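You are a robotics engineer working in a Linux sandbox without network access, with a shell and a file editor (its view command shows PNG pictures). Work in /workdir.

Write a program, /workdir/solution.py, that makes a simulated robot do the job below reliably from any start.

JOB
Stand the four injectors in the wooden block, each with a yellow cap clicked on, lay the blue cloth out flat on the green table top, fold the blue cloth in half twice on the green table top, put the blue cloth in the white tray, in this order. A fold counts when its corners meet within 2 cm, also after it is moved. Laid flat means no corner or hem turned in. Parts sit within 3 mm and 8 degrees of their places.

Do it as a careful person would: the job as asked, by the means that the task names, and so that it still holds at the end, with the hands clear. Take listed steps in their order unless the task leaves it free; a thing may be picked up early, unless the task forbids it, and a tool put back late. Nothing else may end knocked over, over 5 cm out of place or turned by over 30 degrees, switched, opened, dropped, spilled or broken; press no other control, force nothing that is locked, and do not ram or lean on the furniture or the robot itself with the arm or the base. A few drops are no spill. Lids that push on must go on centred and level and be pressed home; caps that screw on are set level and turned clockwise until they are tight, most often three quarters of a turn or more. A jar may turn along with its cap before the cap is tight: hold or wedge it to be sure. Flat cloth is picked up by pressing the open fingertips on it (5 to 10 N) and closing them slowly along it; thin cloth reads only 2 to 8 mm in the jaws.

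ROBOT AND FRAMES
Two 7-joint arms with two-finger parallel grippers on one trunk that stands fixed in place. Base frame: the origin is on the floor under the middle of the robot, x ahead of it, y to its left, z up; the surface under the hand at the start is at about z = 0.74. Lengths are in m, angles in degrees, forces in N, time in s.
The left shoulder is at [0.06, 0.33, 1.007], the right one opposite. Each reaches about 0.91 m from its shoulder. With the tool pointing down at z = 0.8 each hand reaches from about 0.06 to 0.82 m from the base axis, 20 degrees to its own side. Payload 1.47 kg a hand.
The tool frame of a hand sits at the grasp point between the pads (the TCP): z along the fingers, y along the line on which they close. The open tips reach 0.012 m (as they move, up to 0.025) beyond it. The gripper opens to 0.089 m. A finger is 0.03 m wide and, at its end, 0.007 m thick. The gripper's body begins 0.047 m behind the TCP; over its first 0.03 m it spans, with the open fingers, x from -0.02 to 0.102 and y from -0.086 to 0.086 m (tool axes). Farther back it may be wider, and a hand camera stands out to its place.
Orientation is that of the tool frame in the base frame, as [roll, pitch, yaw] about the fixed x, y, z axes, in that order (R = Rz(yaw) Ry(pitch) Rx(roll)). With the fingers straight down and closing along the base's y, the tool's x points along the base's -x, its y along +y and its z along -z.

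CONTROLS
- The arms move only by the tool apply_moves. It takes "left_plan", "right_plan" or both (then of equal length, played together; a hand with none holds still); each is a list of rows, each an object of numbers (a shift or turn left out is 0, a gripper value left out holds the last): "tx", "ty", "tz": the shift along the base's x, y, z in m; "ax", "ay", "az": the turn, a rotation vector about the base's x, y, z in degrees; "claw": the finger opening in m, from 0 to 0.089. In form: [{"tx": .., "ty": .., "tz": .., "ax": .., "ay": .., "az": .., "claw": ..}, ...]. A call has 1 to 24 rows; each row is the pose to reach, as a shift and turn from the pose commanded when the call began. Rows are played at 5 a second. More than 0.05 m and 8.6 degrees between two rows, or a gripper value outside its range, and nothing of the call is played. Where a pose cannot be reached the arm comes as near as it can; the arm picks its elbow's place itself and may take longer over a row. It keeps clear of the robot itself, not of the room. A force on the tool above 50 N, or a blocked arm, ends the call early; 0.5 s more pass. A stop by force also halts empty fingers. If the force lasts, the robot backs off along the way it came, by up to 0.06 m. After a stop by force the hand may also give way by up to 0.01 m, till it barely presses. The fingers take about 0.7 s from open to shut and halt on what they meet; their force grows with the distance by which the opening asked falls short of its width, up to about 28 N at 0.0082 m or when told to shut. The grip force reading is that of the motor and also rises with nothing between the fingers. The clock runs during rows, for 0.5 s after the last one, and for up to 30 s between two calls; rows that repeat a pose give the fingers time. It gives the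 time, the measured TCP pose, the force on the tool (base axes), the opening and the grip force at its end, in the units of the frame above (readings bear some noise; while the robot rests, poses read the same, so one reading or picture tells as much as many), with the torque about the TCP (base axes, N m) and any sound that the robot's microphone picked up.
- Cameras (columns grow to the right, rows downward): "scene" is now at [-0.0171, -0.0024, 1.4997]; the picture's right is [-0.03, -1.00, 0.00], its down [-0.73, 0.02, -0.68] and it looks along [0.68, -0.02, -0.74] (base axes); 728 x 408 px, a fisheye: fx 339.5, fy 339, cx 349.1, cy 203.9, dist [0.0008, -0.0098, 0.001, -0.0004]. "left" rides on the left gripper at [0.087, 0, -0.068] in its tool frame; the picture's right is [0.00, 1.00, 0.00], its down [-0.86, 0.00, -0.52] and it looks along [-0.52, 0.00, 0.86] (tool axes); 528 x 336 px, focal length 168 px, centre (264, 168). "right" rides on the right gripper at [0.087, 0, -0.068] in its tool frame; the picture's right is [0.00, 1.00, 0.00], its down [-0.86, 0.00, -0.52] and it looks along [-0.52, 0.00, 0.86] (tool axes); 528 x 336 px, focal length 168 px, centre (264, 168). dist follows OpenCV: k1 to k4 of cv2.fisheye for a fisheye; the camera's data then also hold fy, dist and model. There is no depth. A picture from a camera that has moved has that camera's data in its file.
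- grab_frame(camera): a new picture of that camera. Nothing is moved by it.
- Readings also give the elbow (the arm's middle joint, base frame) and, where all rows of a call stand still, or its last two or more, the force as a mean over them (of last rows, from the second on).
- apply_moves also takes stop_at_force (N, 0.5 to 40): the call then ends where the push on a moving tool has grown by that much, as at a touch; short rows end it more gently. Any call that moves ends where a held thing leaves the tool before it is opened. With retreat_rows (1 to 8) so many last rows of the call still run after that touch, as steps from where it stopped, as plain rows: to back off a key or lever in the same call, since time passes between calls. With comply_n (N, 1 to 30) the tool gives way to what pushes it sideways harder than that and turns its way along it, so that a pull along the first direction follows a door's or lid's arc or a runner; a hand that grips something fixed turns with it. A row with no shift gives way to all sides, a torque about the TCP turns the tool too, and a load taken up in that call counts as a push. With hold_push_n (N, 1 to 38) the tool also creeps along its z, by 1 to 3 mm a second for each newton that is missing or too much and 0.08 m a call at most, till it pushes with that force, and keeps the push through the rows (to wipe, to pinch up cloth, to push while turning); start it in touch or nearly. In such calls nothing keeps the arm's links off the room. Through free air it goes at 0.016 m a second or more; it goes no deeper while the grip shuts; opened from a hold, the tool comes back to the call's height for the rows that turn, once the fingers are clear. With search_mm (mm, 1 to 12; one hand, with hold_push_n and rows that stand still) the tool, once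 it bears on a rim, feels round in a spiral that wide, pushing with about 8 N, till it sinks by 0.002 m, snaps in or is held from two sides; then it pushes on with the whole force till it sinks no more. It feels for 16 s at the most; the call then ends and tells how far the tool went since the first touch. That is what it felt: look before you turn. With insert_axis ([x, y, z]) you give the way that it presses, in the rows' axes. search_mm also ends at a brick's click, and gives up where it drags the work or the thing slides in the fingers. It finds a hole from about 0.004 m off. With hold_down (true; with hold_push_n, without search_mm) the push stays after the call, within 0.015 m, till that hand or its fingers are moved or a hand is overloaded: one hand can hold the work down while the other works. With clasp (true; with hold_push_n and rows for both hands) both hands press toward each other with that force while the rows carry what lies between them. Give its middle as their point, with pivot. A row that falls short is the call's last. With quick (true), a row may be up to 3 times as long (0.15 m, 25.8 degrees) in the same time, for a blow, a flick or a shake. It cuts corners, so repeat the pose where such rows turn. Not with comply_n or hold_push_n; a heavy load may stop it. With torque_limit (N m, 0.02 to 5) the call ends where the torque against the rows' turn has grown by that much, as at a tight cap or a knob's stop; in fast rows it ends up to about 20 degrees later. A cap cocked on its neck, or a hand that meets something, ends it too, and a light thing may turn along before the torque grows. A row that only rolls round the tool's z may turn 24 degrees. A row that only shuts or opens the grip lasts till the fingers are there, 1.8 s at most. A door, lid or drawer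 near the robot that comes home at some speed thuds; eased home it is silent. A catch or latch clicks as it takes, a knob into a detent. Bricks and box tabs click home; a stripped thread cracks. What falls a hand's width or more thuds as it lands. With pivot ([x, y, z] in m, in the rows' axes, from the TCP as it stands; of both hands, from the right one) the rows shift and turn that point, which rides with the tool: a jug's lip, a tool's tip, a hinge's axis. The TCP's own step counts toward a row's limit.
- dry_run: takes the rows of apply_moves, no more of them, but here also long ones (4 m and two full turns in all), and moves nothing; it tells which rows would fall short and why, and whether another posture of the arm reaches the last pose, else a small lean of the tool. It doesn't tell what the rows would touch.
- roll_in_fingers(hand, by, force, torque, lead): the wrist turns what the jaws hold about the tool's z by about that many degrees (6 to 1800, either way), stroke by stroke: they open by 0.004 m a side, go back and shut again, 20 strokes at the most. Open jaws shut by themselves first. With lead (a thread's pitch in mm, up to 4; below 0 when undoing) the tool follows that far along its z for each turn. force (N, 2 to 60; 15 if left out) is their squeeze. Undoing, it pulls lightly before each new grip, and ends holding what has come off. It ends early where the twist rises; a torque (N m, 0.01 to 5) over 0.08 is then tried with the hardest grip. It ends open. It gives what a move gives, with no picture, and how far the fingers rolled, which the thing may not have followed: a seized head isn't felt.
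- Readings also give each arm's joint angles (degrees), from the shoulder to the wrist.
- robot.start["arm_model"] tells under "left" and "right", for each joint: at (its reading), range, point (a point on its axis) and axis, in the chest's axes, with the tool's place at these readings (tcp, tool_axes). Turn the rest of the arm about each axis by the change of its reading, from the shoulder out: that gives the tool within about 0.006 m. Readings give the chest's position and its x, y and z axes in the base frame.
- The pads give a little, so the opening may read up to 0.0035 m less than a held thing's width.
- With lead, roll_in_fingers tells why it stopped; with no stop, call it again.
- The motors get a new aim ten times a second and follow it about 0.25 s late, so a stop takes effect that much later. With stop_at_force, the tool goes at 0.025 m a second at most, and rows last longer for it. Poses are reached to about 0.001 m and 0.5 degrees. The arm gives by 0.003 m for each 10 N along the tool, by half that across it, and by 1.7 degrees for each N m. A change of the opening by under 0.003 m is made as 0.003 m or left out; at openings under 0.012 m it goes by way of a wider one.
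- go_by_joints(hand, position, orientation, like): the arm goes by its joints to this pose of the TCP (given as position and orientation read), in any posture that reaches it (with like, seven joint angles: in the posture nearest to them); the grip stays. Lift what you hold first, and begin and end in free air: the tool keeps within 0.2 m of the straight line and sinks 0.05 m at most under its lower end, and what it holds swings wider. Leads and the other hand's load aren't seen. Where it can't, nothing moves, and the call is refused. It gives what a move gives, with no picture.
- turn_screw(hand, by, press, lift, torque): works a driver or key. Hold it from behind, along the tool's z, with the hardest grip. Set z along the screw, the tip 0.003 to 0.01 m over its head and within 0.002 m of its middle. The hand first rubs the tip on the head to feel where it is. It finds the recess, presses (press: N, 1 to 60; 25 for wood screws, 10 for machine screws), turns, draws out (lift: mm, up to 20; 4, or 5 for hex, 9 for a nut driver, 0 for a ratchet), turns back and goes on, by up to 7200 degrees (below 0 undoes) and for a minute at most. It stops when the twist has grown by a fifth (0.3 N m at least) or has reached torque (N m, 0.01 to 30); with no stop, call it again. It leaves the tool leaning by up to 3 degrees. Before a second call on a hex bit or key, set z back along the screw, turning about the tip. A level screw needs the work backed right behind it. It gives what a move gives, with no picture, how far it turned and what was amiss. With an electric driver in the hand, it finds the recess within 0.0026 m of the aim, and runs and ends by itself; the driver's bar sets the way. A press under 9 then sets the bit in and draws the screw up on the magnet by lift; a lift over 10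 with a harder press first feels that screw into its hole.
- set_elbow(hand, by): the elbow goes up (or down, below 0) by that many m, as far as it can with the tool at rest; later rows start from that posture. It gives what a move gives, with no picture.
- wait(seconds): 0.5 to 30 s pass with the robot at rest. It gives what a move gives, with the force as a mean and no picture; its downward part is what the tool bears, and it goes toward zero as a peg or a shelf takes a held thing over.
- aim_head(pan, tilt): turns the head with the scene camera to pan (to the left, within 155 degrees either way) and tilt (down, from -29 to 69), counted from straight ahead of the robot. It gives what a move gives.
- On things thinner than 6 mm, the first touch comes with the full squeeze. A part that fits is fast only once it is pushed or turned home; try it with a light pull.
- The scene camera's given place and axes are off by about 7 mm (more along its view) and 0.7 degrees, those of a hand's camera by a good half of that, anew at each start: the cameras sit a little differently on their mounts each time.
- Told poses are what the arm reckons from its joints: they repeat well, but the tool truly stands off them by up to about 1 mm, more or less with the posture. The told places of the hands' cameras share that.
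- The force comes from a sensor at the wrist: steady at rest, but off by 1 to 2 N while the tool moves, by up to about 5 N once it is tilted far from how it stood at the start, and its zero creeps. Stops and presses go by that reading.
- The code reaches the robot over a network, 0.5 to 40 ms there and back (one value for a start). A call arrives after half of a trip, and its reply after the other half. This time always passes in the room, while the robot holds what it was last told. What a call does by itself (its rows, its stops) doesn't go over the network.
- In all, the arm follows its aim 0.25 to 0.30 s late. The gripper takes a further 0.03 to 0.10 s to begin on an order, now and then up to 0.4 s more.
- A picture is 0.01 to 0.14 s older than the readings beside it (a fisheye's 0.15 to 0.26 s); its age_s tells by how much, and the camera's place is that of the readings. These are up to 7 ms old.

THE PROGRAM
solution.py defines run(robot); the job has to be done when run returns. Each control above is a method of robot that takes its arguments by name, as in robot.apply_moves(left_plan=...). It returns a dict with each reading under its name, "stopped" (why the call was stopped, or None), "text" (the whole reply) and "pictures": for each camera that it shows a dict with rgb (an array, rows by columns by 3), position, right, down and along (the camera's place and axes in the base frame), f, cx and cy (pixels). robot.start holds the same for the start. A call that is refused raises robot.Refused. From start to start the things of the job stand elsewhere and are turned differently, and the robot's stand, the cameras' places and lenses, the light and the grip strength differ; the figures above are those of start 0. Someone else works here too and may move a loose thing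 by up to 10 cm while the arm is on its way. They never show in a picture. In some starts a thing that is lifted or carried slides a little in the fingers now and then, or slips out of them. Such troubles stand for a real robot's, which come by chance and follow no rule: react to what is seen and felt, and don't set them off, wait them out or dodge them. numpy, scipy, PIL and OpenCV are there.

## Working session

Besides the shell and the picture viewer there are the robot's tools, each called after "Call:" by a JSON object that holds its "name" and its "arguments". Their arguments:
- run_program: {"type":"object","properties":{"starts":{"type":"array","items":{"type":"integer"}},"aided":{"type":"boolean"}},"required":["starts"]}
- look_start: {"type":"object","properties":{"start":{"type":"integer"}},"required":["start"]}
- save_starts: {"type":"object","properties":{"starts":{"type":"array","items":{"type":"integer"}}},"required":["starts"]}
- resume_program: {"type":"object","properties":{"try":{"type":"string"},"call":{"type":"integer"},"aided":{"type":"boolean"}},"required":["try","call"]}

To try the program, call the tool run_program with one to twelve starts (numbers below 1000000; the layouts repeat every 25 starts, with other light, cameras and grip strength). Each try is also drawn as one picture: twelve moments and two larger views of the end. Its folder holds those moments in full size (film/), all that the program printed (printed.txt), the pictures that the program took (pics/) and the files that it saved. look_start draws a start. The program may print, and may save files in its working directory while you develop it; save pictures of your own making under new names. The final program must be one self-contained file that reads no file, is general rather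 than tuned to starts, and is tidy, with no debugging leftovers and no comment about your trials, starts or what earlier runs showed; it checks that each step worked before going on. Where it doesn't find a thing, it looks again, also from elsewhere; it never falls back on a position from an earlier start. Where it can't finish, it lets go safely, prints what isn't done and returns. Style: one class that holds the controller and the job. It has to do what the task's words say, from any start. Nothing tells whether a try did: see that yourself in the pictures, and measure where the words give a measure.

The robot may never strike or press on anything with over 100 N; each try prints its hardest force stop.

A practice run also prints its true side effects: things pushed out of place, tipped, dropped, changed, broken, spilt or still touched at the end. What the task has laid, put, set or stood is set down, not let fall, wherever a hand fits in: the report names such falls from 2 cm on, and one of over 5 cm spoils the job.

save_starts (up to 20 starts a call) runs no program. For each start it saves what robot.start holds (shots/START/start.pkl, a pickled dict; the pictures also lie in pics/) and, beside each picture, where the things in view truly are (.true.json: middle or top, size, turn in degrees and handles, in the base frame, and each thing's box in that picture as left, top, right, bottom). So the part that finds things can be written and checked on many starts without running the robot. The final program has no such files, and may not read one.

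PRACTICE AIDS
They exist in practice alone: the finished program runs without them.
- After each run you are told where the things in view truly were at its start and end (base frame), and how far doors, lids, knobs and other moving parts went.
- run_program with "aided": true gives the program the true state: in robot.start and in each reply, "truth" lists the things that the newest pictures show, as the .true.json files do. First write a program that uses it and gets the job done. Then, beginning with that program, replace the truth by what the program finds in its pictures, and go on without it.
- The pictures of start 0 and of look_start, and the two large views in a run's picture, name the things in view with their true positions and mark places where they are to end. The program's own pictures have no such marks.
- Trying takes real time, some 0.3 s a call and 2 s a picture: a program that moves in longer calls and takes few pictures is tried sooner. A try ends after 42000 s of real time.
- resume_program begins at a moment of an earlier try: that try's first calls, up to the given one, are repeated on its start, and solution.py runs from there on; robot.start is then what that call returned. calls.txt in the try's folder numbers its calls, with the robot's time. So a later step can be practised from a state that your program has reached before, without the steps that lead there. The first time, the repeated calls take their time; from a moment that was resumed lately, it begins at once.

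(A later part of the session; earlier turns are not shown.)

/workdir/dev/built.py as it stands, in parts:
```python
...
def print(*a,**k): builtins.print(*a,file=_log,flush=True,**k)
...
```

Call:
{"name": "run_program", "arguments": {"starts": [200,202,203,204,206,207,208,209,211,212,213,214], "aided": true}}

```text
start 200: the program ran to its end; ended at 822 s after 376 calls; force stops 0; side effects: none; picture: runs/109_start200/film.png
truly, at the start (base frame, m): tested injector middle [0.479, 0.44, 0.765], turned 80.0 degrees; tested injector middle [0.352, 0.429, 0.765], turned 96.0 degrees; tested injector middle [0.52, 0.402, 0.802], turned -90.0 degrees; tested injector middle [0.52, 0.356, 0.802], turned -90.0 degrees; yellow dust cap middle [0.3, 0.455, 0.759], turned 31.0 degrees; yellow dust cap middle [0.314, 0.287, 0.747], turned -14.0 degrees; yellow dust cap middle [0.359, 0.501, 0.759], turned -96.0 degrees; yellow dust cap middle [0.324, 0.373, 0.759], turned 127.0 degrees; blue cloth middle [0.406, -0.185, 0.763], its own corners [[0.502, -0.134, 0.741], [0.456, -0.232, 0.741], [0.359, -0.194, 0.801], [0.428, -0.095, 0.741]], 21% lying open; green table top top [0.62, 0.24, 0.74], turned -90.0 degrees; cloth tray top [0.719, 0.362, 0.744], turned -97.0 degrees; carrying block middle [0.422, 0.425, 0.777], turned -90.0 degrees; injector board middle [0.43, 0.425, 0.77], turned -90.0 degrees; red peg middle [0.635, -0.105, 0.746], turned -4.0 degrees; orange t-shirt middle [0.413, 0.705, 0.783], its own corners (two of the hem, then the upper outer ends) [[0.294, 0.705, 0.749], [0.452, 0.721, 0.745], [0.314, 0.589, 0.756], [0.336, 0.786, 0.749]], the middle of its top edge [0.541, 0.634, 0.746], 14% lying open; yellow peg middle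 [0.635, -0.155, 0.746], turned 5.0 degrees
truly, at the end (base frame, m): tested injector middle [0.479, 0.44, 0.765], turned 80.0 degrees; tested injector middle [0.352, 0.429, 0.765], turned 96.0 degrees; tested injector middle [0.52, 0.402, 0.802], turned -90.0 degrees; tested injector middle [0.52, 0.356, 0.802], turned -90.0 degrees; yellow dust cap middle [0.3, 0.455, 0.759], turned 31.0 degrees; blue cloth middle [0.705, 0.361, 0.749], its own corners [[0.618, 0.3, 0.748], [0.621, 0.298, 0.752], [0.618, 0.302, 0.745], [0.62, 0.3, 0.746]], 25% lying open; green table top top [0.62, 0.24, 0.74], turned -90.0 degrees; cloth tray top [0.719, 0.362, 0.744], turned -97.0 degrees; carrying block middle [0.422, 0.425, 0.777], turned -90.0 degrees; injector board middle [0.43, 0.425, 0.77], turned -90.0 degrees; orange t-shirt middle [0.413, 0.705, 0.783], its own corners (two of the hem, then the upper outer ends) [[0.294, 0.705, 0.749], [0.452, 0.721, 0.745], [0.314, 0.589, 0.756], [0.336, 0.786, 0.749]], the middle of its top edge [0.541, 0.634, 0.746], 14% lying open; laundry tray middle [0.42, 0.697, 0.762], turned -90.0 degrees

start 202: the program ran to its end; ended at 712 s after 331 calls; force stops 0; side effects: none; picture: runs/109_start202/film.png
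truly, at the start (base frame, m): tested injector middle [0.52, 0.394, 0.802], turned -90.0 degrees; tested injector middle [0.48, 0.324, 0.765], turned 97.0 degrees; tested injector middle [0.52, 0.302, 0.802], turned -90.0 degrees; tested injector middle [0.521, 0.179, 0.753], turned -173.0 degrees; yellow dust cap middle [0.368, 0.358, 0.759], turned 149.0 degrees; yellow dust cap middle [0.357, 0.415, 0.759], turned 63.0 degrees; yellow dust cap middle [0.311, 0.294, 0.759], turned 176.0 degrees; yellow dust cap middle [0.323, 0.23, 0.759], turned -57.0 degrees; blue cloth middle [0.406, -0.314, 0.758], its own corners [[0.52, -0.283, 0.758], [0.465, -0.36, 0.741], [0.354, -0.352, 0.741], [0.396, -0.221, 0.742]], 25% lying open; green table top top [0.62, 0.14, 0.74], turned -90.0 degrees; cloth tray top [0.728, 0.295, 0.744], turned -103.0 degrees; carrying block middle [0.422, 0.325, 0.777], turned -90.0 degrees; injector board middle [0.43, 0.325, 0.77], turned -90.0 degrees; orange t-shirt middle [0.413, 0.605, 0.783], its own corners (two of the hem, then the upper outer ends) [[0.294, 0.605, 0.749], [0.452, 0.621, 0.745], [0.314, 0.49, 0.756], [0.335, 0.686, 0.749]], the middle of its top edge [0.541, 0.534, 0.746], 14% lying open; white tray middle [0.728, 0.295, 0.751], turned -103.0 degrees; laundry tray middle [0.42, 0.597, 0.762], turned -90.0 degrees
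truly, at the end (base frame, m): tested injector middle [0.52, 0.394, 0.802], turned -90.0 degrees; tested injector middle [0.48, 0.324, 0.765], turned 97.0 degrees; tested injector middle [0.52, 0.302, 0.802], turned -90.0 degrees; tested injector middle [0.532, 0.183, 0.752], turned -141.0 degrees; blue cloth middle [0.709, 0.295, 0.749], its own corners [[0.614, 0.242, 0.746], [0.619, 0.239, 0.751], [0.617, 0.252, 0.75], [0.616, 0.248, 0.745]], 26% lying open; green table top top [0.62, 0.14, 0.74], turned -90.0 degrees; cloth tray top [0.728, 0.295, 0.744], turned -103.0 degrees; carrying block middle [0.422, 0.325, 0.777], turned -90.0 degrees; orange t-shirt middle [0.413, 0.605, 0.783], its own corners (two of the hem, then the upper outer ends) [[0.294, 0.605, 0.749], [0.452, 0.621, 0.745], [0.314, 0.49, 0.756], [0.335, 0.686, 0.749]], the middle of its top edge [0.541, 0.534, 0.746], 14% lying open; injector board middle [0.43, 0.325, 0.77], turned -90.0 degrees; laundry tray middle [0.42, 0.597, 0.762], turned -90.0 degrees

start 203: the program ran to its end; ended at 768 s after 352 calls; force stops 0; side effects: none; picture: runs/109_start203/film.png
truly, at the start (base frame, m): tested injector middle [0.525, 0.381, 0.784], turned -92.0 degrees; tested injector middle [0.354, 0.3, 0.765], turned 85.0 degrees; tested injector middle [0.52, 0.252, 0.802], turned -90.0 degrees; tested injector middle [0.478, 0.138, 0.753], turned -114.0 degrees; yellow dust cap middle [0.311, 0.306, 0.759], turned 75.0 degrees; yellow dust cap middle [0.28, 0.247, 0.749], turned 88.0 degrees; yellow dust cap middle [0.285, 0.384, 0.748], turned 47.0 degrees; yellow dust cap middle [0.306, 0.201, 0.759], turned -95.0 degrees; blue cloth middle [0.438, -0.409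, 0.759], its own corners [[0.553, -0.391, 0.76], [0.475, -0.46, 0.741], [0.374, -0.438, 0.741], [0.451, -0.324, 0.744]], 23% lying open; green table top top [0.62, 0.09, 0.74], turned -90.0 degrees; cloth tray top [0.695, 0.215, 0.744], turned -92.0 degrees; carrying block middle [0.422, 0.275, 0.777], turned -90.0 degrees; injector board middle [0.43, 0.275, 0.77], turned -90.0 degrees; orange t-shirt middle [0.413, 0.557, 0.783], its own corners (two of the hem, then the upper outer ends) [[0.294, 0.556, 0.749], [0.452, 0.573, 0.745], [0.315, 0.44, 0.756], [0.335, 0.637, 0.749]], the middle of its top edge [0.542, 0.486, 0.746], 14% lying open; laundry tray middle [0.42, 0.548, 0.762], turned -90.0 degrees; red peg middle [0.635, -0.255, 0.746], turned -4.0 degrees
truly, at the end (base frame, m): tested injector middle [0.525, 0.381, 0.784], turned -92.0 degrees; tested injector middle [0.354, 0.3, 0.765], turned 85.0 degrees; tested injector middle [0.52, 0.252, 0.802], turned -90.0 degrees; tested injector middle [0.479, 0.149, 0.752], turned -113.0 degrees; yellow dust cap middle [0.306, 0.201, 0.759], turned -95.0 degrees; blue cloth middle [0.68, 0.203, 0.749], its own corners [[0.603, 0.131, 0.749], [0.604, 0.141, 0.754], [0.6, 0.129, 0.745], [0.603, 0.129, 0.747]], 26% lying open; green table top top [0.62, 0.09, 0.74], turned -90.0 degrees; cloth tray top [0.695, 0.215, 0.744], turned -92.0 degrees; orange t-shirt middle [0.413, 0.557, 0.783], its own corners (two of the hem, then the upper outer ends) [[0.294, 0.556, 0.749], [0.452, 0.573, 0.745], [0.315, 0.44, 0.756], [0.335, 0.637, 0.749]], the middle of its top edge [0.542, 0.486, 0.746], 14% lying open; laundry tray middle [0.42, 0.548, 0.762], turned -90.0 degrees; carrying block middle [0.422, 0.275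, 0.777], turned -90.0 degrees; injector board middle [0.43, 0.275, 0.77], turned -90.0 degrees

start 204: the program ran to its end; ended at 1539 s after 680 calls; force stops 0; side effects: none; picture: runs/109_start204/film.png
truly, at the start (base frame, m): tested injector middle [0.623, 0.387, 0.764], turned 27.0 degrees; tested injector middle [0.633, 0.459, 0.764], turned -16.0 degrees; tested injector middle [0.67, 0.352, 0.802], turned -90.0 degrees; tested injector middle [0.67, 0.306, 0.802], turned -90.0 degrees; yellow dust cap middle [0.485, 0.444, 0.759], turned -90.0 degrees; yellow dust cap middle [0.459, 0.243, 0.747], turned 0.0 degrees; yellow dust cap middle [0.487, 0.239, 0.747], turned 27.0 degrees; blue cloth middle [0.543, -0.251, 0.763], its own corners [[0.652, -0.251, 0.753], [0.572, -0.303, 0.741], [0.498, -0.261, 0.741], [0.58, -0.164, 0.742]], 22% lying open; green table top top [0.77, 0.19, 0.74], turned -90.0 degrees; cloth tray top [0.84, 0.375, 0.744], turned -90.0 degrees; carrying block middle [0.572, 0.375, 0.777], turned -90.0 degrees; injector board middle [0.58, 0.375, 0.77], turned -90.0 degrees
truly, at the end (base frame, m): tested injector middle [0.623, 0.387, 0.764], turned 27.0 degrees; tested injector middle [0.633, 0.459, 0.764], turned -16.0 degrees; tested injector middle [0.67, 0.352, 0.802], turned -90.0 degrees; tested injector middle [0.67, 0.306, 0.802], turned -90.0 degrees; yellow dust cap middle [0.485, 0.444, 0.759], turned -90.0 degrees; yellow dust cap middle [0.459, 0.243, 0.747], turned 0.0 degrees; yellow dust cap middle [0.487, 0.239, 0.747], turned 27.0 degrees; blue cloth middle [0.646, -0.008, 0.75], its own corners [[0.65, -0.054, 0.741], [0.604, 0.14, 0.741], [0.615, 0.006, 0.741],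 [0.723, -0.191, 0.741]], 46% lying open; green table top top [0.77, 0.19, 0.74], turned -90.0 degrees; cloth tray top [0.84, 0.375, 0.744], turned -90.0 degrees; carrying block middle [0.572, 0.375, 0.777], turned -90.0 degrees; red peg middle [0.793, -0.154, 0.746], turned -8.0 degrees; yellow peg middle [0.785, -0.205, 0.746], turned 5.0 degrees; injector board middle [0.58, 0.375, 0.77], turned -90.0 degrees; orange t-shirt middle [0.562, 0.658, 0.783], its own corners (two of the hem, then the upper outer ends) [[0.444, 0.657, 0.749], [0.601, 0.674, 0.745], [0.464, 0.542, 0.756], [0.484, 0.739, 0.749]], the middle of its top edge [0.691, 0.587, 0.746], 14% lying open; laundry tray middle [0.569, 0.65, 0.762], turned -90.0 degrees

start 206: the program ran to its end; ended at 793 s after 367 calls; force stops 0; side effects: none; picture: runs/109_start206/film.png
truly, at the start (base frame, m): tested injector middle [0.283, 0.281, 0.765], turned 1.0 degrees; tested injector middle [0.47, 0.298, 0.802], turned -90.0 degrees; tested injector middle [0.431, 0.302, 0.765], turned -82.0 degrees; tested injector middle [0.29, 0.185, 0.764], turned 123.0 degrees; yellow dust cap middle [0.312, 0.333, 0.759], turned 59.0 degrees; yellow dust cap middle [0.48, 0.165, 0.747], turned -55.0 degrees; yellow dust cap middle [0.237, 0.203, 0.748], turned -90.0 degrees; yellow dust cap middle [0.251, 0.369, 0.759], turned -62.0 degrees; blue cloth middle [0.339, -0.38, 0.757], its own corners [[0.454, -0.371, 0.745], [0.395, -0.428, 0.741], [0.295, -0.392, 0.741], [0.236, -0.297, 0.741]], 29% lying open; green table top top [0.57, 0.09, 0.74], turned -90.0 degrees; cloth tray top [0.658, 0.263, 0.744], turned -88.0 degrees; carrying block middle [0.372, 0.275, 0.777],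 turned -90.0 degrees; injector board middle [0.38, 0.275, 0.77], turned -90.0 degrees; red peg middle [0.585, -0.255, 0.746], turned -4.0 degrees; yellow peg middle [0.585, -0.305, 0.746], turned 5.0 degrees; white tray middle [0.658, 0.263, 0.751], turned -88.0 degrees
truly, at the end (base frame, m): tested injector middle [0.283, 0.281, 0.765], turned 1.0 degrees; tested injector middle [0.47, 0.298, 0.802], turned -90.0 degrees; tested injector middle [0.431, 0.302, 0.765], turned -82.0 degrees; tested injector middle [0.29, 0.185, 0.764], turned 123.0 degrees; yellow dust cap middle [0.48, 0.165, 0.747], turned -55.0 degrees; yellow dust cap middle [0.237, 0.203, 0.748], turned -90.0 degrees; yellow dust cap middle [0.251, 0.369, 0.759], turned -62.0 degrees; blue cloth middle [0.645, 0.267, 0.749], its own corners [[0.575, 0.192, 0.753], [0.574, 0.198, 0.756], [0.571, 0.19, 0.745], [0.572, 0.191, 0.749]], 26% lying open; green table top top [0.57, 0.09, 0.74], turned -90.0 degrees; cloth tray top [0.658, 0.263, 0.744], turned -88.0 degrees; orange t-shirt middle [0.363, 0.555, 0.783], its own corners (two of the hem, then the upper outer ends) [[0.244, 0.555, 0.749], [0.402, 0.571, 0.745], [0.264, 0.439, 0.756], [0.285, 0.636, 0.749]], the middle of its top edge [0.491, 0.484, 0.746], 14% lying open; laundry tray middle [0.37, 0.547, 0.762], turned -90.0 degrees; carrying block middle [0.372, 0.275, 0.777], turned -90.0 degrees; injector board middle [0.38, 0.275, 0.77], turned -90.0 degrees; yellow peg middle [0.585, -0.305, 0.746], turned 5.0 degrees; red peg middle [0.585, -0.255, 0.746], turned -4.0 degrees

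start 207: the program ran to its end; ended at 1571 s after 680 calls; force stops 0; side effects: none; picture: runs/109_start207/film.png
truly, at the start (base frame, m): tested injector middle [0.526, 0.408, 0.764], turned 25.0 degrees; tested injector middle [0.57, 0.348, 0.802], turned -90.0 degrees; tested injector middle [0.57, 0.302, 0.802], turned -90.0 degrees; tested injector middle [0.57, 0.256, 0.802], turned -90.0 degrees; yellow dust cap middle [0.361, 0.404, 0.759], turned 56.0 degrees; yellow dust cap middle [0.417, 0.417, 0.759], turned -14.0 degrees; yellow dust cap middle [0.423, 0.34, 0.759], turned 6.0 degrees; yellow dust cap middle [0.529, 0.365, 0.759], turned -113.0 degrees; blue cloth middle [0.448, -0.348, 0.76], its own corners [[0.546, -0.312, 0.741], [0.493, -0.415, 0.741], [0.369, -0.354, 0.741], [0.491, -0.298, 0.786]], 24% lying open; green table top top [0.67, 0.14, 0.74], turned -90.0 degrees; cloth tray top [0.778, 0.266, 0.744], turned -104.0 degrees; red peg middle [0.685, -0.205, 0.746], turned -4.0 degrees; yellow peg middle [0.685, -0.255, 0.746], turned 5.0 degrees; carrying block middle [0.472, 0.325, 0.777], turned -90.0 degrees; injector board middle [0.48, 0.325, 0.77], turned -90.0 degrees; peg tin middle [0.795, -0.225, 0.755], turned 0.0 degrees
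truly, at the end (base frame, m): tested injector middle [0.526, 0.408, 0.764], turned 25.0 degrees; tested injector middle [0.57, 0.348, 0.802], turned -90.0 degrees; tested injector middle [0.57, 0.302, 0.802], turned -90.0 degrees; tested injector middle [0.57, 0.256, 0.802], turned -90.0 degrees; yellow dust cap middle [0.361, 0.404, 0.759], turned 56.0 degrees; yellow dust cap middle [0.417, 0.417, 0.759], turned -14.0 degrees; yellow dust cap middle [0.423, 0.34, 0.759], turned 6.0 degrees; blue cloth middle [0.439, -0.017, 0.745], its own corners [[0.365, 0.113, 0.743], [0.363, -0.142, 0.744], [0.365, -0.144, 0.741], [0.366, 0.112, 0.741]], 42% lying open; red peg middle [0.685, -0.205, 0.746], turned -4.0 degrees; carrying block middle [0.472, 0.325, 0.777], turned -90.0 degrees; injector board middle [0.48, 0.325, 0.77], turned -90.0 degrees; yellow peg middle [0.685, -0.255, 0.746], turned 5.0 degrees; peg tin middle [0.795, -0.225, 0.755], turned 0.0 degrees

start 208: the program ran to its end; ended at 691 s after 328 calls; force stops 0; side effects: none; picture: runs/109_start208/film.png
truly, at the start (base frame, m): tested injector middle [0.498, 0.36, 0.765], turned 11.0 degrees; tested injector middle [0.67, 0.348, 0.802], turned -90.0 degrees; tested injector middle [0.67, 0.302, 0.802], turned -90.0 degrees; tested injector middle [0.67, 0.256, 0.802], turned -90.0 degrees; yellow dust cap middle [0.45, 0.322, 0.759], turned -179.0 degrees; yellow dust cap middle [0.485, 0.238, 0.759], turned 19.0 degrees; yellow dust cap middle [0.436, 0.252, 0.747], turned -178.0 degrees; blue cloth middle [0.559, -0.361, 0.761], its own corners [[0.61, -0.28, 0.741], [0.6, -0.404, 0.741], [0.507, -0.378, 0.741], [0.596, -0.277, 0.748]], 20% lying open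; green table top top [0.77, 0.14, 0.74], turned -90.0 degrees; cloth tray top [0.84, 0.325, 0.744], turned -90.0 degrees; carrying block middle [0.572, 0.325, 0.777], turned -90.0 degrees; injector board middle [0.58, 0.325, 0.77], turned -90.0 degrees
truly, at the end (base frame, m): tested injector middle [0.498, 0.36, 0.765], turned 11.0 degrees; tested injector middle [0.67, 0.348, 0.802], turned -90.0 degrees; tested injector middle [0.67, 0.302, 0.802], turned -90.0 degrees; tested injector middle [0.67, 0.256, 0.802], turned -90.0 degrees; blue cloth middle [0.813, 0.298, 0.75], its own corners [[0.73, 0.228, 0.747], [0.736, 0.224, 0.751], [0.729, 0.26, 0.756], [0.731, 0.229, 0.745]], 26% lying open; green table top top [0.77, 0.14, 0.74], turned -90.0 degrees; cloth tray top [0.84, 0.325, 0.744], turned -90.0 degrees; carrying block middle [0.572, 0.325, 0.777], turned -90.0 degrees; orange t-shirt middle [0.563, 0.605, 0.783], its own corners (two of the hem, then the upper outer ends) [[0.444, 0.605, 0.749], [0.602, 0.621, 0.745], [0.464, 0.489, 0.756], [0.486, 0.686, 0.749]], the middle of its top edge [0.691, 0.534, 0.746], 14% lying open; laundry tray middle [0.57, 0.597, 0.762], turned -90.0 degrees; injector board middle [0.58, 0.325, 0.77], turned -90.0 degrees

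start 209: the program ran to its end; ended at 1617 s after 680 calls; force stops 0; side effects: none; picture: runs/109_start209/film.png
truly, at the start (base frame, m): tested injector middle [0.52, 0.344, 0.802], turned -90.0 degrees; tested injector middle [0.52, 0.298, 0.802], turned -90.0 degrees; tested injector middle [0.52, 0.252, 0.802], turned -90.0 degrees; tested injector middle [0.52, 0.17, 0.785], turned -100.0 degrees; yellow dust cap middle [0.335, 0.344, 0.759], turned -90.0 degrees; yellow dust cap middle [0.477, 0.356, 0.759], turned -26.0 degrees; yellow dust cap middle [0.305, 0.135, 0.747], turned -175.0 degrees; yellow dust cap middle [0.357, 0.18, 0.759], turned 144.0 degrees; blue cloth middle [0.413, -0.423, 0.763], its own corners [[0.504, -0.391, 0.745], [0.452, -0.479, 0.741], [0.362, -0.436, 0.741], [0.448, -0.338, 0.741]], 21% lying open; green table top top [0.62, 0.09, 0.74], turned -90.0 degrees; cloth tray top [0.732, 0.18, 0.744], turned -112.0 degrees; carrying block middle [0.422, 0.275, 0.777], turned -90.0 degrees; injector board middle [0.43, 0.275, 0.77], turned -90.0 degrees; red peg middle [0.635, -0.255, 0.746], turned -4.0 degrees; orange t-shirt middle [0.413, 0.555, 0.783], its own corners (two of the hem, then the upper outer ends) [[0.294, 0.555, 0.749], [0.452, 0.571, 0.745], [0.314, 0.439, 0.756], [0.336, 0.636, 0.749]], the middle of its top edge [0.541, 0.484, 0.746], 14% lying open; yellow peg middle [0.635, -0.305, 0.746], turned 5.0 degrees
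truly, at the end (base frame, m): tested injector middle [0.52, 0.344, 0.802], turned -90.0 degrees; tested injector middle [0.52, 0.298, 0.802], turned -90.0 degrees; tested injector middle [0.52, 0.252, 0.802], turned -90.0 degrees; tested injector middle [0.52, 0.17, 0.785], turned -100.0 degrees; yellow dust cap middle [0.335, 0.344, 0.759], turned -90.0 degrees; yellow dust cap middle [0.477, 0.356, 0.759], turned -26.0 degrees; yellow dust cap middle [0.305, 0.135, 0.747], turned -175.0 degrees; yellow dust cap middle [0.357, 0.18, 0.759], turned 144.0 degrees; blue cloth middle [0.419, -0.052, 0.748], its own corners [[0.39, -0.249, 0.741], [0.352, -0.029, 0.741], [0.5, 0.133, 0.741], [0.412, -0.103, 0.741]], 48% lying open; green table top top [0.62, 0.09, 0.74], turned -90.0 degrees; cloth tray top [0.732, 0.18, 0.744], turned -112.0 degrees; orange t-shirt middle [0.413, 0.555, 0.783], its own corners (two of the hem, then the upper outer ends) [[0.294, 0.555, 0.749], [0.452, 0.571, 0.745], [0.314, 0.439, 0.756], [0.336, 0.636, 0.749]], the middle of its top edge [0.541, 0.484, 0.746], 14% lying open; carrying block middle [0.422, 0.275, 0.777], turned -90.0 degrees; laundry tray middle [0.42, 0.547, 0.762], turned -90.0 degrees; injector board middle [0.43, 0.275, 0.77], turned -90.0 degrees; red peg middle [0.635, -0.255, 0.746], turned -4.0 degrees

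start 211: the program ran to its end; ended at 1561 s after 680 calls; force stops 0; side effects: none; picture: runs/109_start211/film.png
truly, at the start (base frame, m): tested injector middle [0.677, 0.341, 0.752], turned 91.0 degrees; tested injector middle [0.67, 0.248, 0.802], turned -90.0 degrees; tested injector middle [0.67, 0.202, 0.802], turned -90.0 degrees; tested injector middle [0.67, 0.156, 0.802], turned -90.0 degrees; yellow dust cap middle [0.447, 0.177, 0.759], turned 176.0 degrees; yellow dust cap middle [0.49, 0.166, 0.759], turned 89.0 degrees; yellow dust cap middle [0.461, 0.332, 0.748], turned -179.0 degrees; blue cloth middle [0.591, -0.407, 0.761], its own corners [[0.66, -0.324, 0.754], [0.65, -0.444, 0.741], [0.528, -0.422, 0.741], [0.621, -0.36, 0.777]], 20% lying open; green table top top [0.77, 0.04, 0.74], turned -90.0 degrees; cloth tray top [0.87, 0.183, 0.744], turned -102.0 degrees; orange t-shirt middle [0.563, 0.509, 0.783], its own corners (two of the hem, then the upper outer ends) [[0.444, 0.508, 0.749], [0.601, 0.526, 0.745], [0.467, 0.391, 0.757], [0.484, 0.589, 0.749]], the middle of its top edge [0.692, 0.44, 0.746], 14% lying open; laundry tray middle [0.57, 0.501, 0.762], turned -89.0 degrees
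truly, at the end (base frame, m): tested injector middle [0.677, 0.341, 0.752], turned 91.0 degrees; tested injector middle [0.67, 0.248, 0.802], turned -90.0 degrees; tested injector middle [0.67, 0.202, 0.802], turned -90.0 degrees; tested injector middle [0.67, 0.156, 0.802], turned -90.0 degrees; yellow dust cap middle [0.447, 0.177, 0.759], turned 176.0 degrees; yellow dust cap middle [0.623, 0.268, 0.759], turned -112.0 degrees; yellow dust cap middle [0.461, 0.332, 0.748], turned -179.0 degrees; blue cloth middle [0.603, -0.119, 0.744], its own corners [[0.45, -0.273, 0.742], [0.462, 0.042, 0.743], [0.754, 0.021, 0.741], [0.731, -0.262, 0.741]], 86% lying open; green table top top [0.77, 0.04, 0.74], turned -90.0 degrees; cloth tray top [0.87, 0.183, 0.744], turned -102.0 degrees; carrying block middle [0.572, 0.225, 0.777], turned -90.0 degrees; orange t-shirt middle [0.563, 0.509, 0.783], its own corners (two of the hem, then the upper outer ends) [[0.444, 0.508, 0.749], [0.601, 0.526, 0.745], [0.467, 0.391, 0.757], [0.484, 0.589, 0.749]], the middle of its top edge [0.692, 0.44, 0.746], 14% lying open; injector board middle [0.58, 0.225, 0.77], turned -90.0 degrees; laundry tray middle [0.57, 0.501, 0.762], turned -89.0 degrees; red peg middle [0.785, -0.305, 0.746], turned -4.0 degrees

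start 212: the program ran to its end; ended at 1646 s after 680 calls; force stops 0; side effects: none; picture: runs/109_start212/film.png
truly, at the start (base frame, m): tested injector middle [0.52, 0.394, 0.802], turned -90.0 degrees; tested injector middle [0.481, 0.396, 0.764], turned -161.0 degrees; tested injector middle [0.461, 0.345, 0.764], turned 0.0 degrees; tested injector middle [0.479, 0.264, 0.781], turned -53.0 degrees; yellow dust cap middle [0.346, 0.268, 0.759], turned -115.0 degrees; yellow dust cap middle [0.331, 0.433, 0.748], turned 0.0 degrees; yellow dust cap middle [0.31, 0.193, 0.747], turned -105.0 degrees; yellow dust cap middle [0.372, 0.409, 0.759], turned -101.0 degrees; blue cloth middle [0.448, -0.339, 0.76], its own corners [[0.555, -0.309, 0.747], [0.512, -0.403, 0.741], [0.357, -0.345, 0.741], [0.446, -0.255, 0.748]], 24% lying open; green table top top [0.62, 0.14, 0.74], turned -90.0 degrees; cloth tray top [0.723, 0.309, 0.744], turned -85.0 degrees; carrying block middle [0.418, 0.325, 0.777], turned -91.0 degrees; injector board middle [0.43, 0.325, 0.77], turned -90.0 degrees; red peg middle [0.635, -0.205, 0.746], turned -4.0 degrees; orange t-shirt middle [0.413, 0.605, 0.783], its own corners (two of the hem, then the upper outer ends) [[0.294, 0.605, 0.749], [0.452, 0.621, 0.745], [0.314, 0.49, 0.756], [0.335, 0.686, 0.749]], the middle of its top edge [0.541, 0.534, 0.746], 14% lying open; yellow peg middle [0.635, -0.255, 0.746], turned 5.0 degrees
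truly, at the end (base frame, m): tested injector middle [0.52, 0.394, 0.802], turned -90.0 degrees; tested injector middle [0.481, 0.396, 0.764], turned -161.0 degrees; tested injector middle [0.479, 0.264, 0.781], turned -53.0 degrees; yellow dust cap middle [0.31, 0.193, 0.747], turned -105.0 degrees; blue cloth middle [0.386, -0.027, 0.743], its own corners [[0.314, -0.182, 0.747], [0.313, 0.127, 0.744], [0.314, 0.131, 0.743], [0.312, -0.18, 0.742]], 50% lying open; red peg middle [0.635, -0.205, 0.746], turned -4.0 degrees; carrying block middle [0.418, 0.325, 0.777], turned -91.0 degrees; yellow peg middle [0.635, -0.255, 0.746], turned 5.0 degrees; injector board middle [0.43, 0.325, 0.77], turned -90.0 degrees; peg tin middle [0.745, -0.225, 0.755], turned 0.0 degrees

start 213: the program ran to its end; ended at 1173 s after 536 calls; force stops 0; side effects: none; picture: runs/109_start213/film.png
truly, at the start (base frame, m): tested injector middle [0.67, 0.294, 0.802], turned -90.0 degrees; tested injector middle [0.67, 0.248, 0.802], turned -90.0 degrees; tested injector middle [0.67, 0.202, 0.802], turned -90.0 degrees; tested injector middle [0.67, 0.156, 0.802], turned -90.0 degrees; yellow dust cap middle [0.464, 0.317, 0.759], turned 75.0 degrees; yellow dust cap middle [0.458, 0.233, 0.759], turned 136.0 degrees; yellow dust cap middle [0.469, 0.177, 0.759], turned 54.0 degrees; blue cloth middle [0.558, -0.399, 0.757], its own corners [[0.683, -0.403, 0.741], [0.604, -0.473, 0.741], [0.48, -0.414, 0.741], [0.51, -0.272, 0.741]], 37% lying open; green table top top [0.77, 0.04, 0.74], turned -90.0 degrees; cloth tray top [0.871, 0.193, 0.744], turned -87.0 degrees; orange t-shirt middle [0.563, 0.505, 0.783], its own corners (two of the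 hem, then the upper outer ends) [[0.444, 0.505, 0.749], [0.602, 0.521, 0.745], [0.464, 0.39, 0.756], [0.485, 0.586, 0.749]], the middle of its top edge [0.691, 0.434, 0.746], 14% lying open; laundry tray middle [0.57, 0.497, 0.762], turned -90.0 degrees
truly, at the end (base frame, m): tested injector middle [0.67, 0.294, 0.802], turned -90.0 degrees; tested injector middle [0.67, 0.248, 0.802], turned -90.0 degrees; tested injector middle [0.67, 0.202, 0.802], turned -90.0 degrees; tested injector middle [0.67, 0.156, 0.802], turned -90.0 degrees; blue cloth middle [0.848, 0.175, 0.749], its own corners [[0.764, 0.119, 0.756], [0.786, 0.115, 0.748], [0.77, 0.104, 0.745], [0.771, 0.104, 0.747]], 26% lying open; green table top top [0.77, 0.04, 0.74], turned -90.0 degrees; cloth tray top [0.871, 0.193, 0.744], turned -87.0 degrees; orange t-shirt middle [0.563, 0.505, 0.783], its own corners (two of the hem, then the upper outer ends) [[0.444, 0.505, 0.749], [0.602, 0.521, 0.745], [0.464, 0.39, 0.756], [0.485, 0.586, 0.749]], the middle of its top edge [0.691, 0.434, 0.746], 14% lying open; laundry tray middle [0.57, 0.497, 0.762], turned -90.0 degrees; carrying block middle [0.572, 0.225, 0.777], turned -90.0 degrees

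start 214: the program ran to its end; ended at 1545 s after 677 calls; force stops 0; side effects: none; picture: runs/109_start214/film.png
truly, at the start (base frame, m): tested injector middle [0.57, 0.344, 0.802], turned -90.0 degrees; tested injector middle [0.398, 0.388, 0.753], turned -93.0 degrees; tested injector middle [0.539, 0.275, 0.764], turned 29.0 degrees; tested injector middle [0.541, 0.331, 0.764], turned -121.0 degrees; yellow dust cap middle [0.396, 0.32, 0.759], turned -52.0 degrees; yellow dust cap middle [0.352, 0.303, 0.759], turned -93.0 degrees; yellow dust cap middle [0.385, 0.252, 0.759], turned -90.0 degrees; blue cloth middle [0.466, -0.377, 0.759], its own corners [[0.584, -0.357, 0.76], [0.52, -0.441, 0.741], [0.421, -0.38, 0.741], [0.467, -0.29, 0.756]], 25% lying open; green table top top [0.67, 0.09, 0.74], turned -90.0 degrees; cloth tray top [0.77, 0.208, 0.744], turned -103.0 degrees; carrying block middle [0.469, 0.275, 0.777], turned -90.0 degrees; injector board middle [0.48, 0.275, 0.77], turned -90.0 degrees
truly, at the end (base frame, m): tested injector middle [0.57, 0.344, 0.802], turned -90.0 degrees; tested injector middle [0.398, 0.388, 0.753], turned -93.0 degrees; tested injector middle [0.539, 0.275, 0.764], turned 29.0 degrees; tested injector middle [0.541, 0.331, 0.764], turned -121.0 degrees; yellow dust cap middle [0.588, 0.251, 0.759], turned -157.0 degrees; blue cloth middle [0.754, 0.209, 0.749], its own corners [[0.662, 0.153, 0.745], [0.666, 0.153, 0.751], [0.664, 0.158, 0.751], [0.666, 0.157, 0.756]], 25% lying open; green table top top [0.67, 0.09, 0.74], turned -90.0 degrees; cloth tray top [0.77, 0.208, 0.744], turned -103.0 degrees; orange t-shirt middle [0.463, 0.556, 0.783], its own corners (two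 of the hem, then the upper outer ends) [[0.344, 0.556, 0.749], [0.502, 0.572, 0.745], [0.364, 0.44, 0.756], [0.386, 0.637, 0.749]], the middle of its top edge [0.591, 0.484, 0.746], 14% lying open; laundry tray middle [0.47, 0.548, 0.762], turned -90.0 degrees; carrying block middle [0.469, 0.275, 0.777], turned -90.0 degrees; injector board middle [0.48, 0.275, 0.77], turned -90.0 degrees
```

```bash
cd /workdir; cat > h.sh <<'EOF'
#!/bin/bash
python3 - "$@" <<'PY'
import sys,glob,re,numpy as np
for r in sys.argv[1:]:
  for d in sorted(glob.glob('/workdir/runs/%s*'%r)):
    out=[]; last=''
    for l in open(d+'/log.txt'):
        l=l.strip()
        if 'CLOTH' in l:
            K=np.array([eval(x) for x in re.findall(r'\([-\d,]+\)',l)]); last=l.split()[0]
            if len(K)==4:
                K=K[np.argsort(K[:,2],kind='stable')]; last+=' '+re.search(r'S\d+',l)[0]; det=''.join('(%d,%d)'%tuple(k[:2]-K[0,:2]) for k in K[1:])
            else: det=''
        elif l.startswith('mis1'): out.append('\n  %s m1 %.0f'%(last.split()[0],float(l.split()[1])*1e3))
        elif l.startswith('mis2'): out.append('%s%s m2 %.0f'%(last.split()[-1],det,float(l.split()[1])*1e3))
        elif ' loop ' in l: out.append(re.sub(r'\.(?=[ \]])','',re.sub(' +',' ',l.split('loop')[1])))
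        elif l.startswith('tray') and float(l.split()[5])>-0.1: out.append('| TRAY sp%.0f %s%s m %.0f'%(float(l.split()[2])*1e3,last.split()[-1],det,float(l.split()[7])*1e3))
        elif ' pinch ' in l and out and ('m2' in out[-1] or 'TRAY' in out[-1]) and "'right'" not in l: out.append('w'+l.split()[-1][:-2])
        elif re.search('DONE|Error|Trouble|Done|Stopped',l): out.append(l[:40])
    print(d.split('start')[-1],*out)
PY
EOF
chmod +x h.sh; ./h.sh 109
```

```text
200 
  #290 m1 7  2 op 80.4 w 4.0 asym 1.1 rest 198 [-99 -96 98 98] S9(3,-6)(0,-7)(1,-5) m2 6 | TRAY sp-252 S9(3,-6)(0,-7)(1,-5) m 4 w0.0063 | TRAY sp27 S9(2,-2)(0,-2)(3,-4) m 9 DONE 376 821.8 1510.5072195529938
202 
  #246 m1 5  2 op 83.9 w 6.4 asym 1.0 rest 172 [-84 -81 82 84] S16(-3,12)(5,-1)(1,6) m2 8 w0.0064 | TRAY sp22 S13(-2,-6)(1,4)(3,-9) m 9 DONE 331 711.8 1362.2365882396698
203 
  #265 m1 7  2 op 82.4 w 4.4 asym -0.9 rest 202 [-102 -98 99 100] S13(5,-8)(6,-8)(7,-3) m2 6 | TRAY sp-237 S13(5,-8)(6,-8)(7,-3) m 6 w0.0108 | TRAY sp27 S16(3,0)(3,2)(4,12) m 8 DONE 352 767.9 1444.5378935337067
204 
  #231 m1 6  2 op 88.2 w 8.1 asym -7.3 rest 186 [-93 -91 88 90] S17(-5,-5)(-5,-16)(-3,-15) m2 6 w0.0067 | TRAY sp20 S12(-6,2)(-9,-7)(-9,-5) m 112 w0.0095 
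  #592 m1 4  2 op 86.6 w 11.5 asym -10.2 rest 189 [-102 -93 89 90]  3 op 89.0 w 4.5 asym -10.9 rest 183 [-104 -90 86 86] S23(-5,-9)(-14,-16)(-10,1) m2 13 if s.n>s.limit: raise RuntimeError('call RuntimeError: call limit
206 
  #282 m1 4  2 op 81.4 w 4.5 asym -3.6 rest 200 [-100 -96 96 96] S15(4,-9)(7,-10)(8,-6) m2 8 w0.0067 | TRAY sp28 S14(1,1)(4,2)(3,8) m 12 DONE 367 793.3 1468.6929864883423
207 
  #422 m1 7  2 op 88.8 w 8.4 asym 15.9 rest 186 [-80 -80 89 108] S40(-1,-10)(-1,23)(-6,28) m2 21 
  #663 m1 5 if s.n>s.limit: raise RuntimeError('call RuntimeError: call limit
208 
  #243 m1 5  2 op 82.1 w 4.3 asym -0.7 rest 204 [-101 -99 98 100] S12(-2,-6)(3,-10)(0,-6) m2 4 w0.0113 | TRAY sp12 S37(-1,-1)(5,-5)(-2,31) m 28 DONE 328 690.5 1366.1872351169586
209 
  #322 m1 6 S312(2,-3)(2,-312)(2,-311) m2 154 
  #610 m1 6 S310(1,308)(-2,310)(1,2) m2 154 if s.n>s.limit: raise RuntimeError('call RuntimeError: call limit
211 
  #364 m1 7  2 op 80.6 w 4.8 asym 7.1 rest 179 [-84 -83 78 86] S59(-1,-59)(-2,-50)(-3,-51) m2 16 w0.0032 if s.n>s.limit: raise RuntimeError('call RuntimeError: call limit
212 
  #246 m1 4  2 op 81.3 w 5.3 asym 19.2 rest 216 [-107 -102 104 116] S45(3,-19)(-9,16)(-10,23) m2 20 
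  #670 m1 5 if s.n>s.limit: raise RuntimeError('call RuntimeError: call limit
213 
  #449 m1 6  2 op 82.1 w 4.8 asym -2.3 rest 204 [-100 -99 96 102] S24(-1,-1)(12,17)(-7,3) m2 9 w0.0116 | TRAY sp18 S24(1,0)(16,11)(-6,15) m 11 DONE 536 1173.3 2099.0710711479187
214 
  #228 m1 6  2 op 82.4 w 6.8 asym -1.3 rest 176 [-84 -81 86 88] S19(4,-17)(9,-16)(3,-7) m2 12 
  #594 m1 7  2 op 82.3 w 4.0 asym -1.9 rest 171 [-85 -82 80 83] S18(10,-15)(7,-13)(6,-8) m2 8 w0.0077 | TRAY sp27 S12(4,0)(2,5)(4,4) m 9 DONE 677 1545.4 2941.829263687134
```

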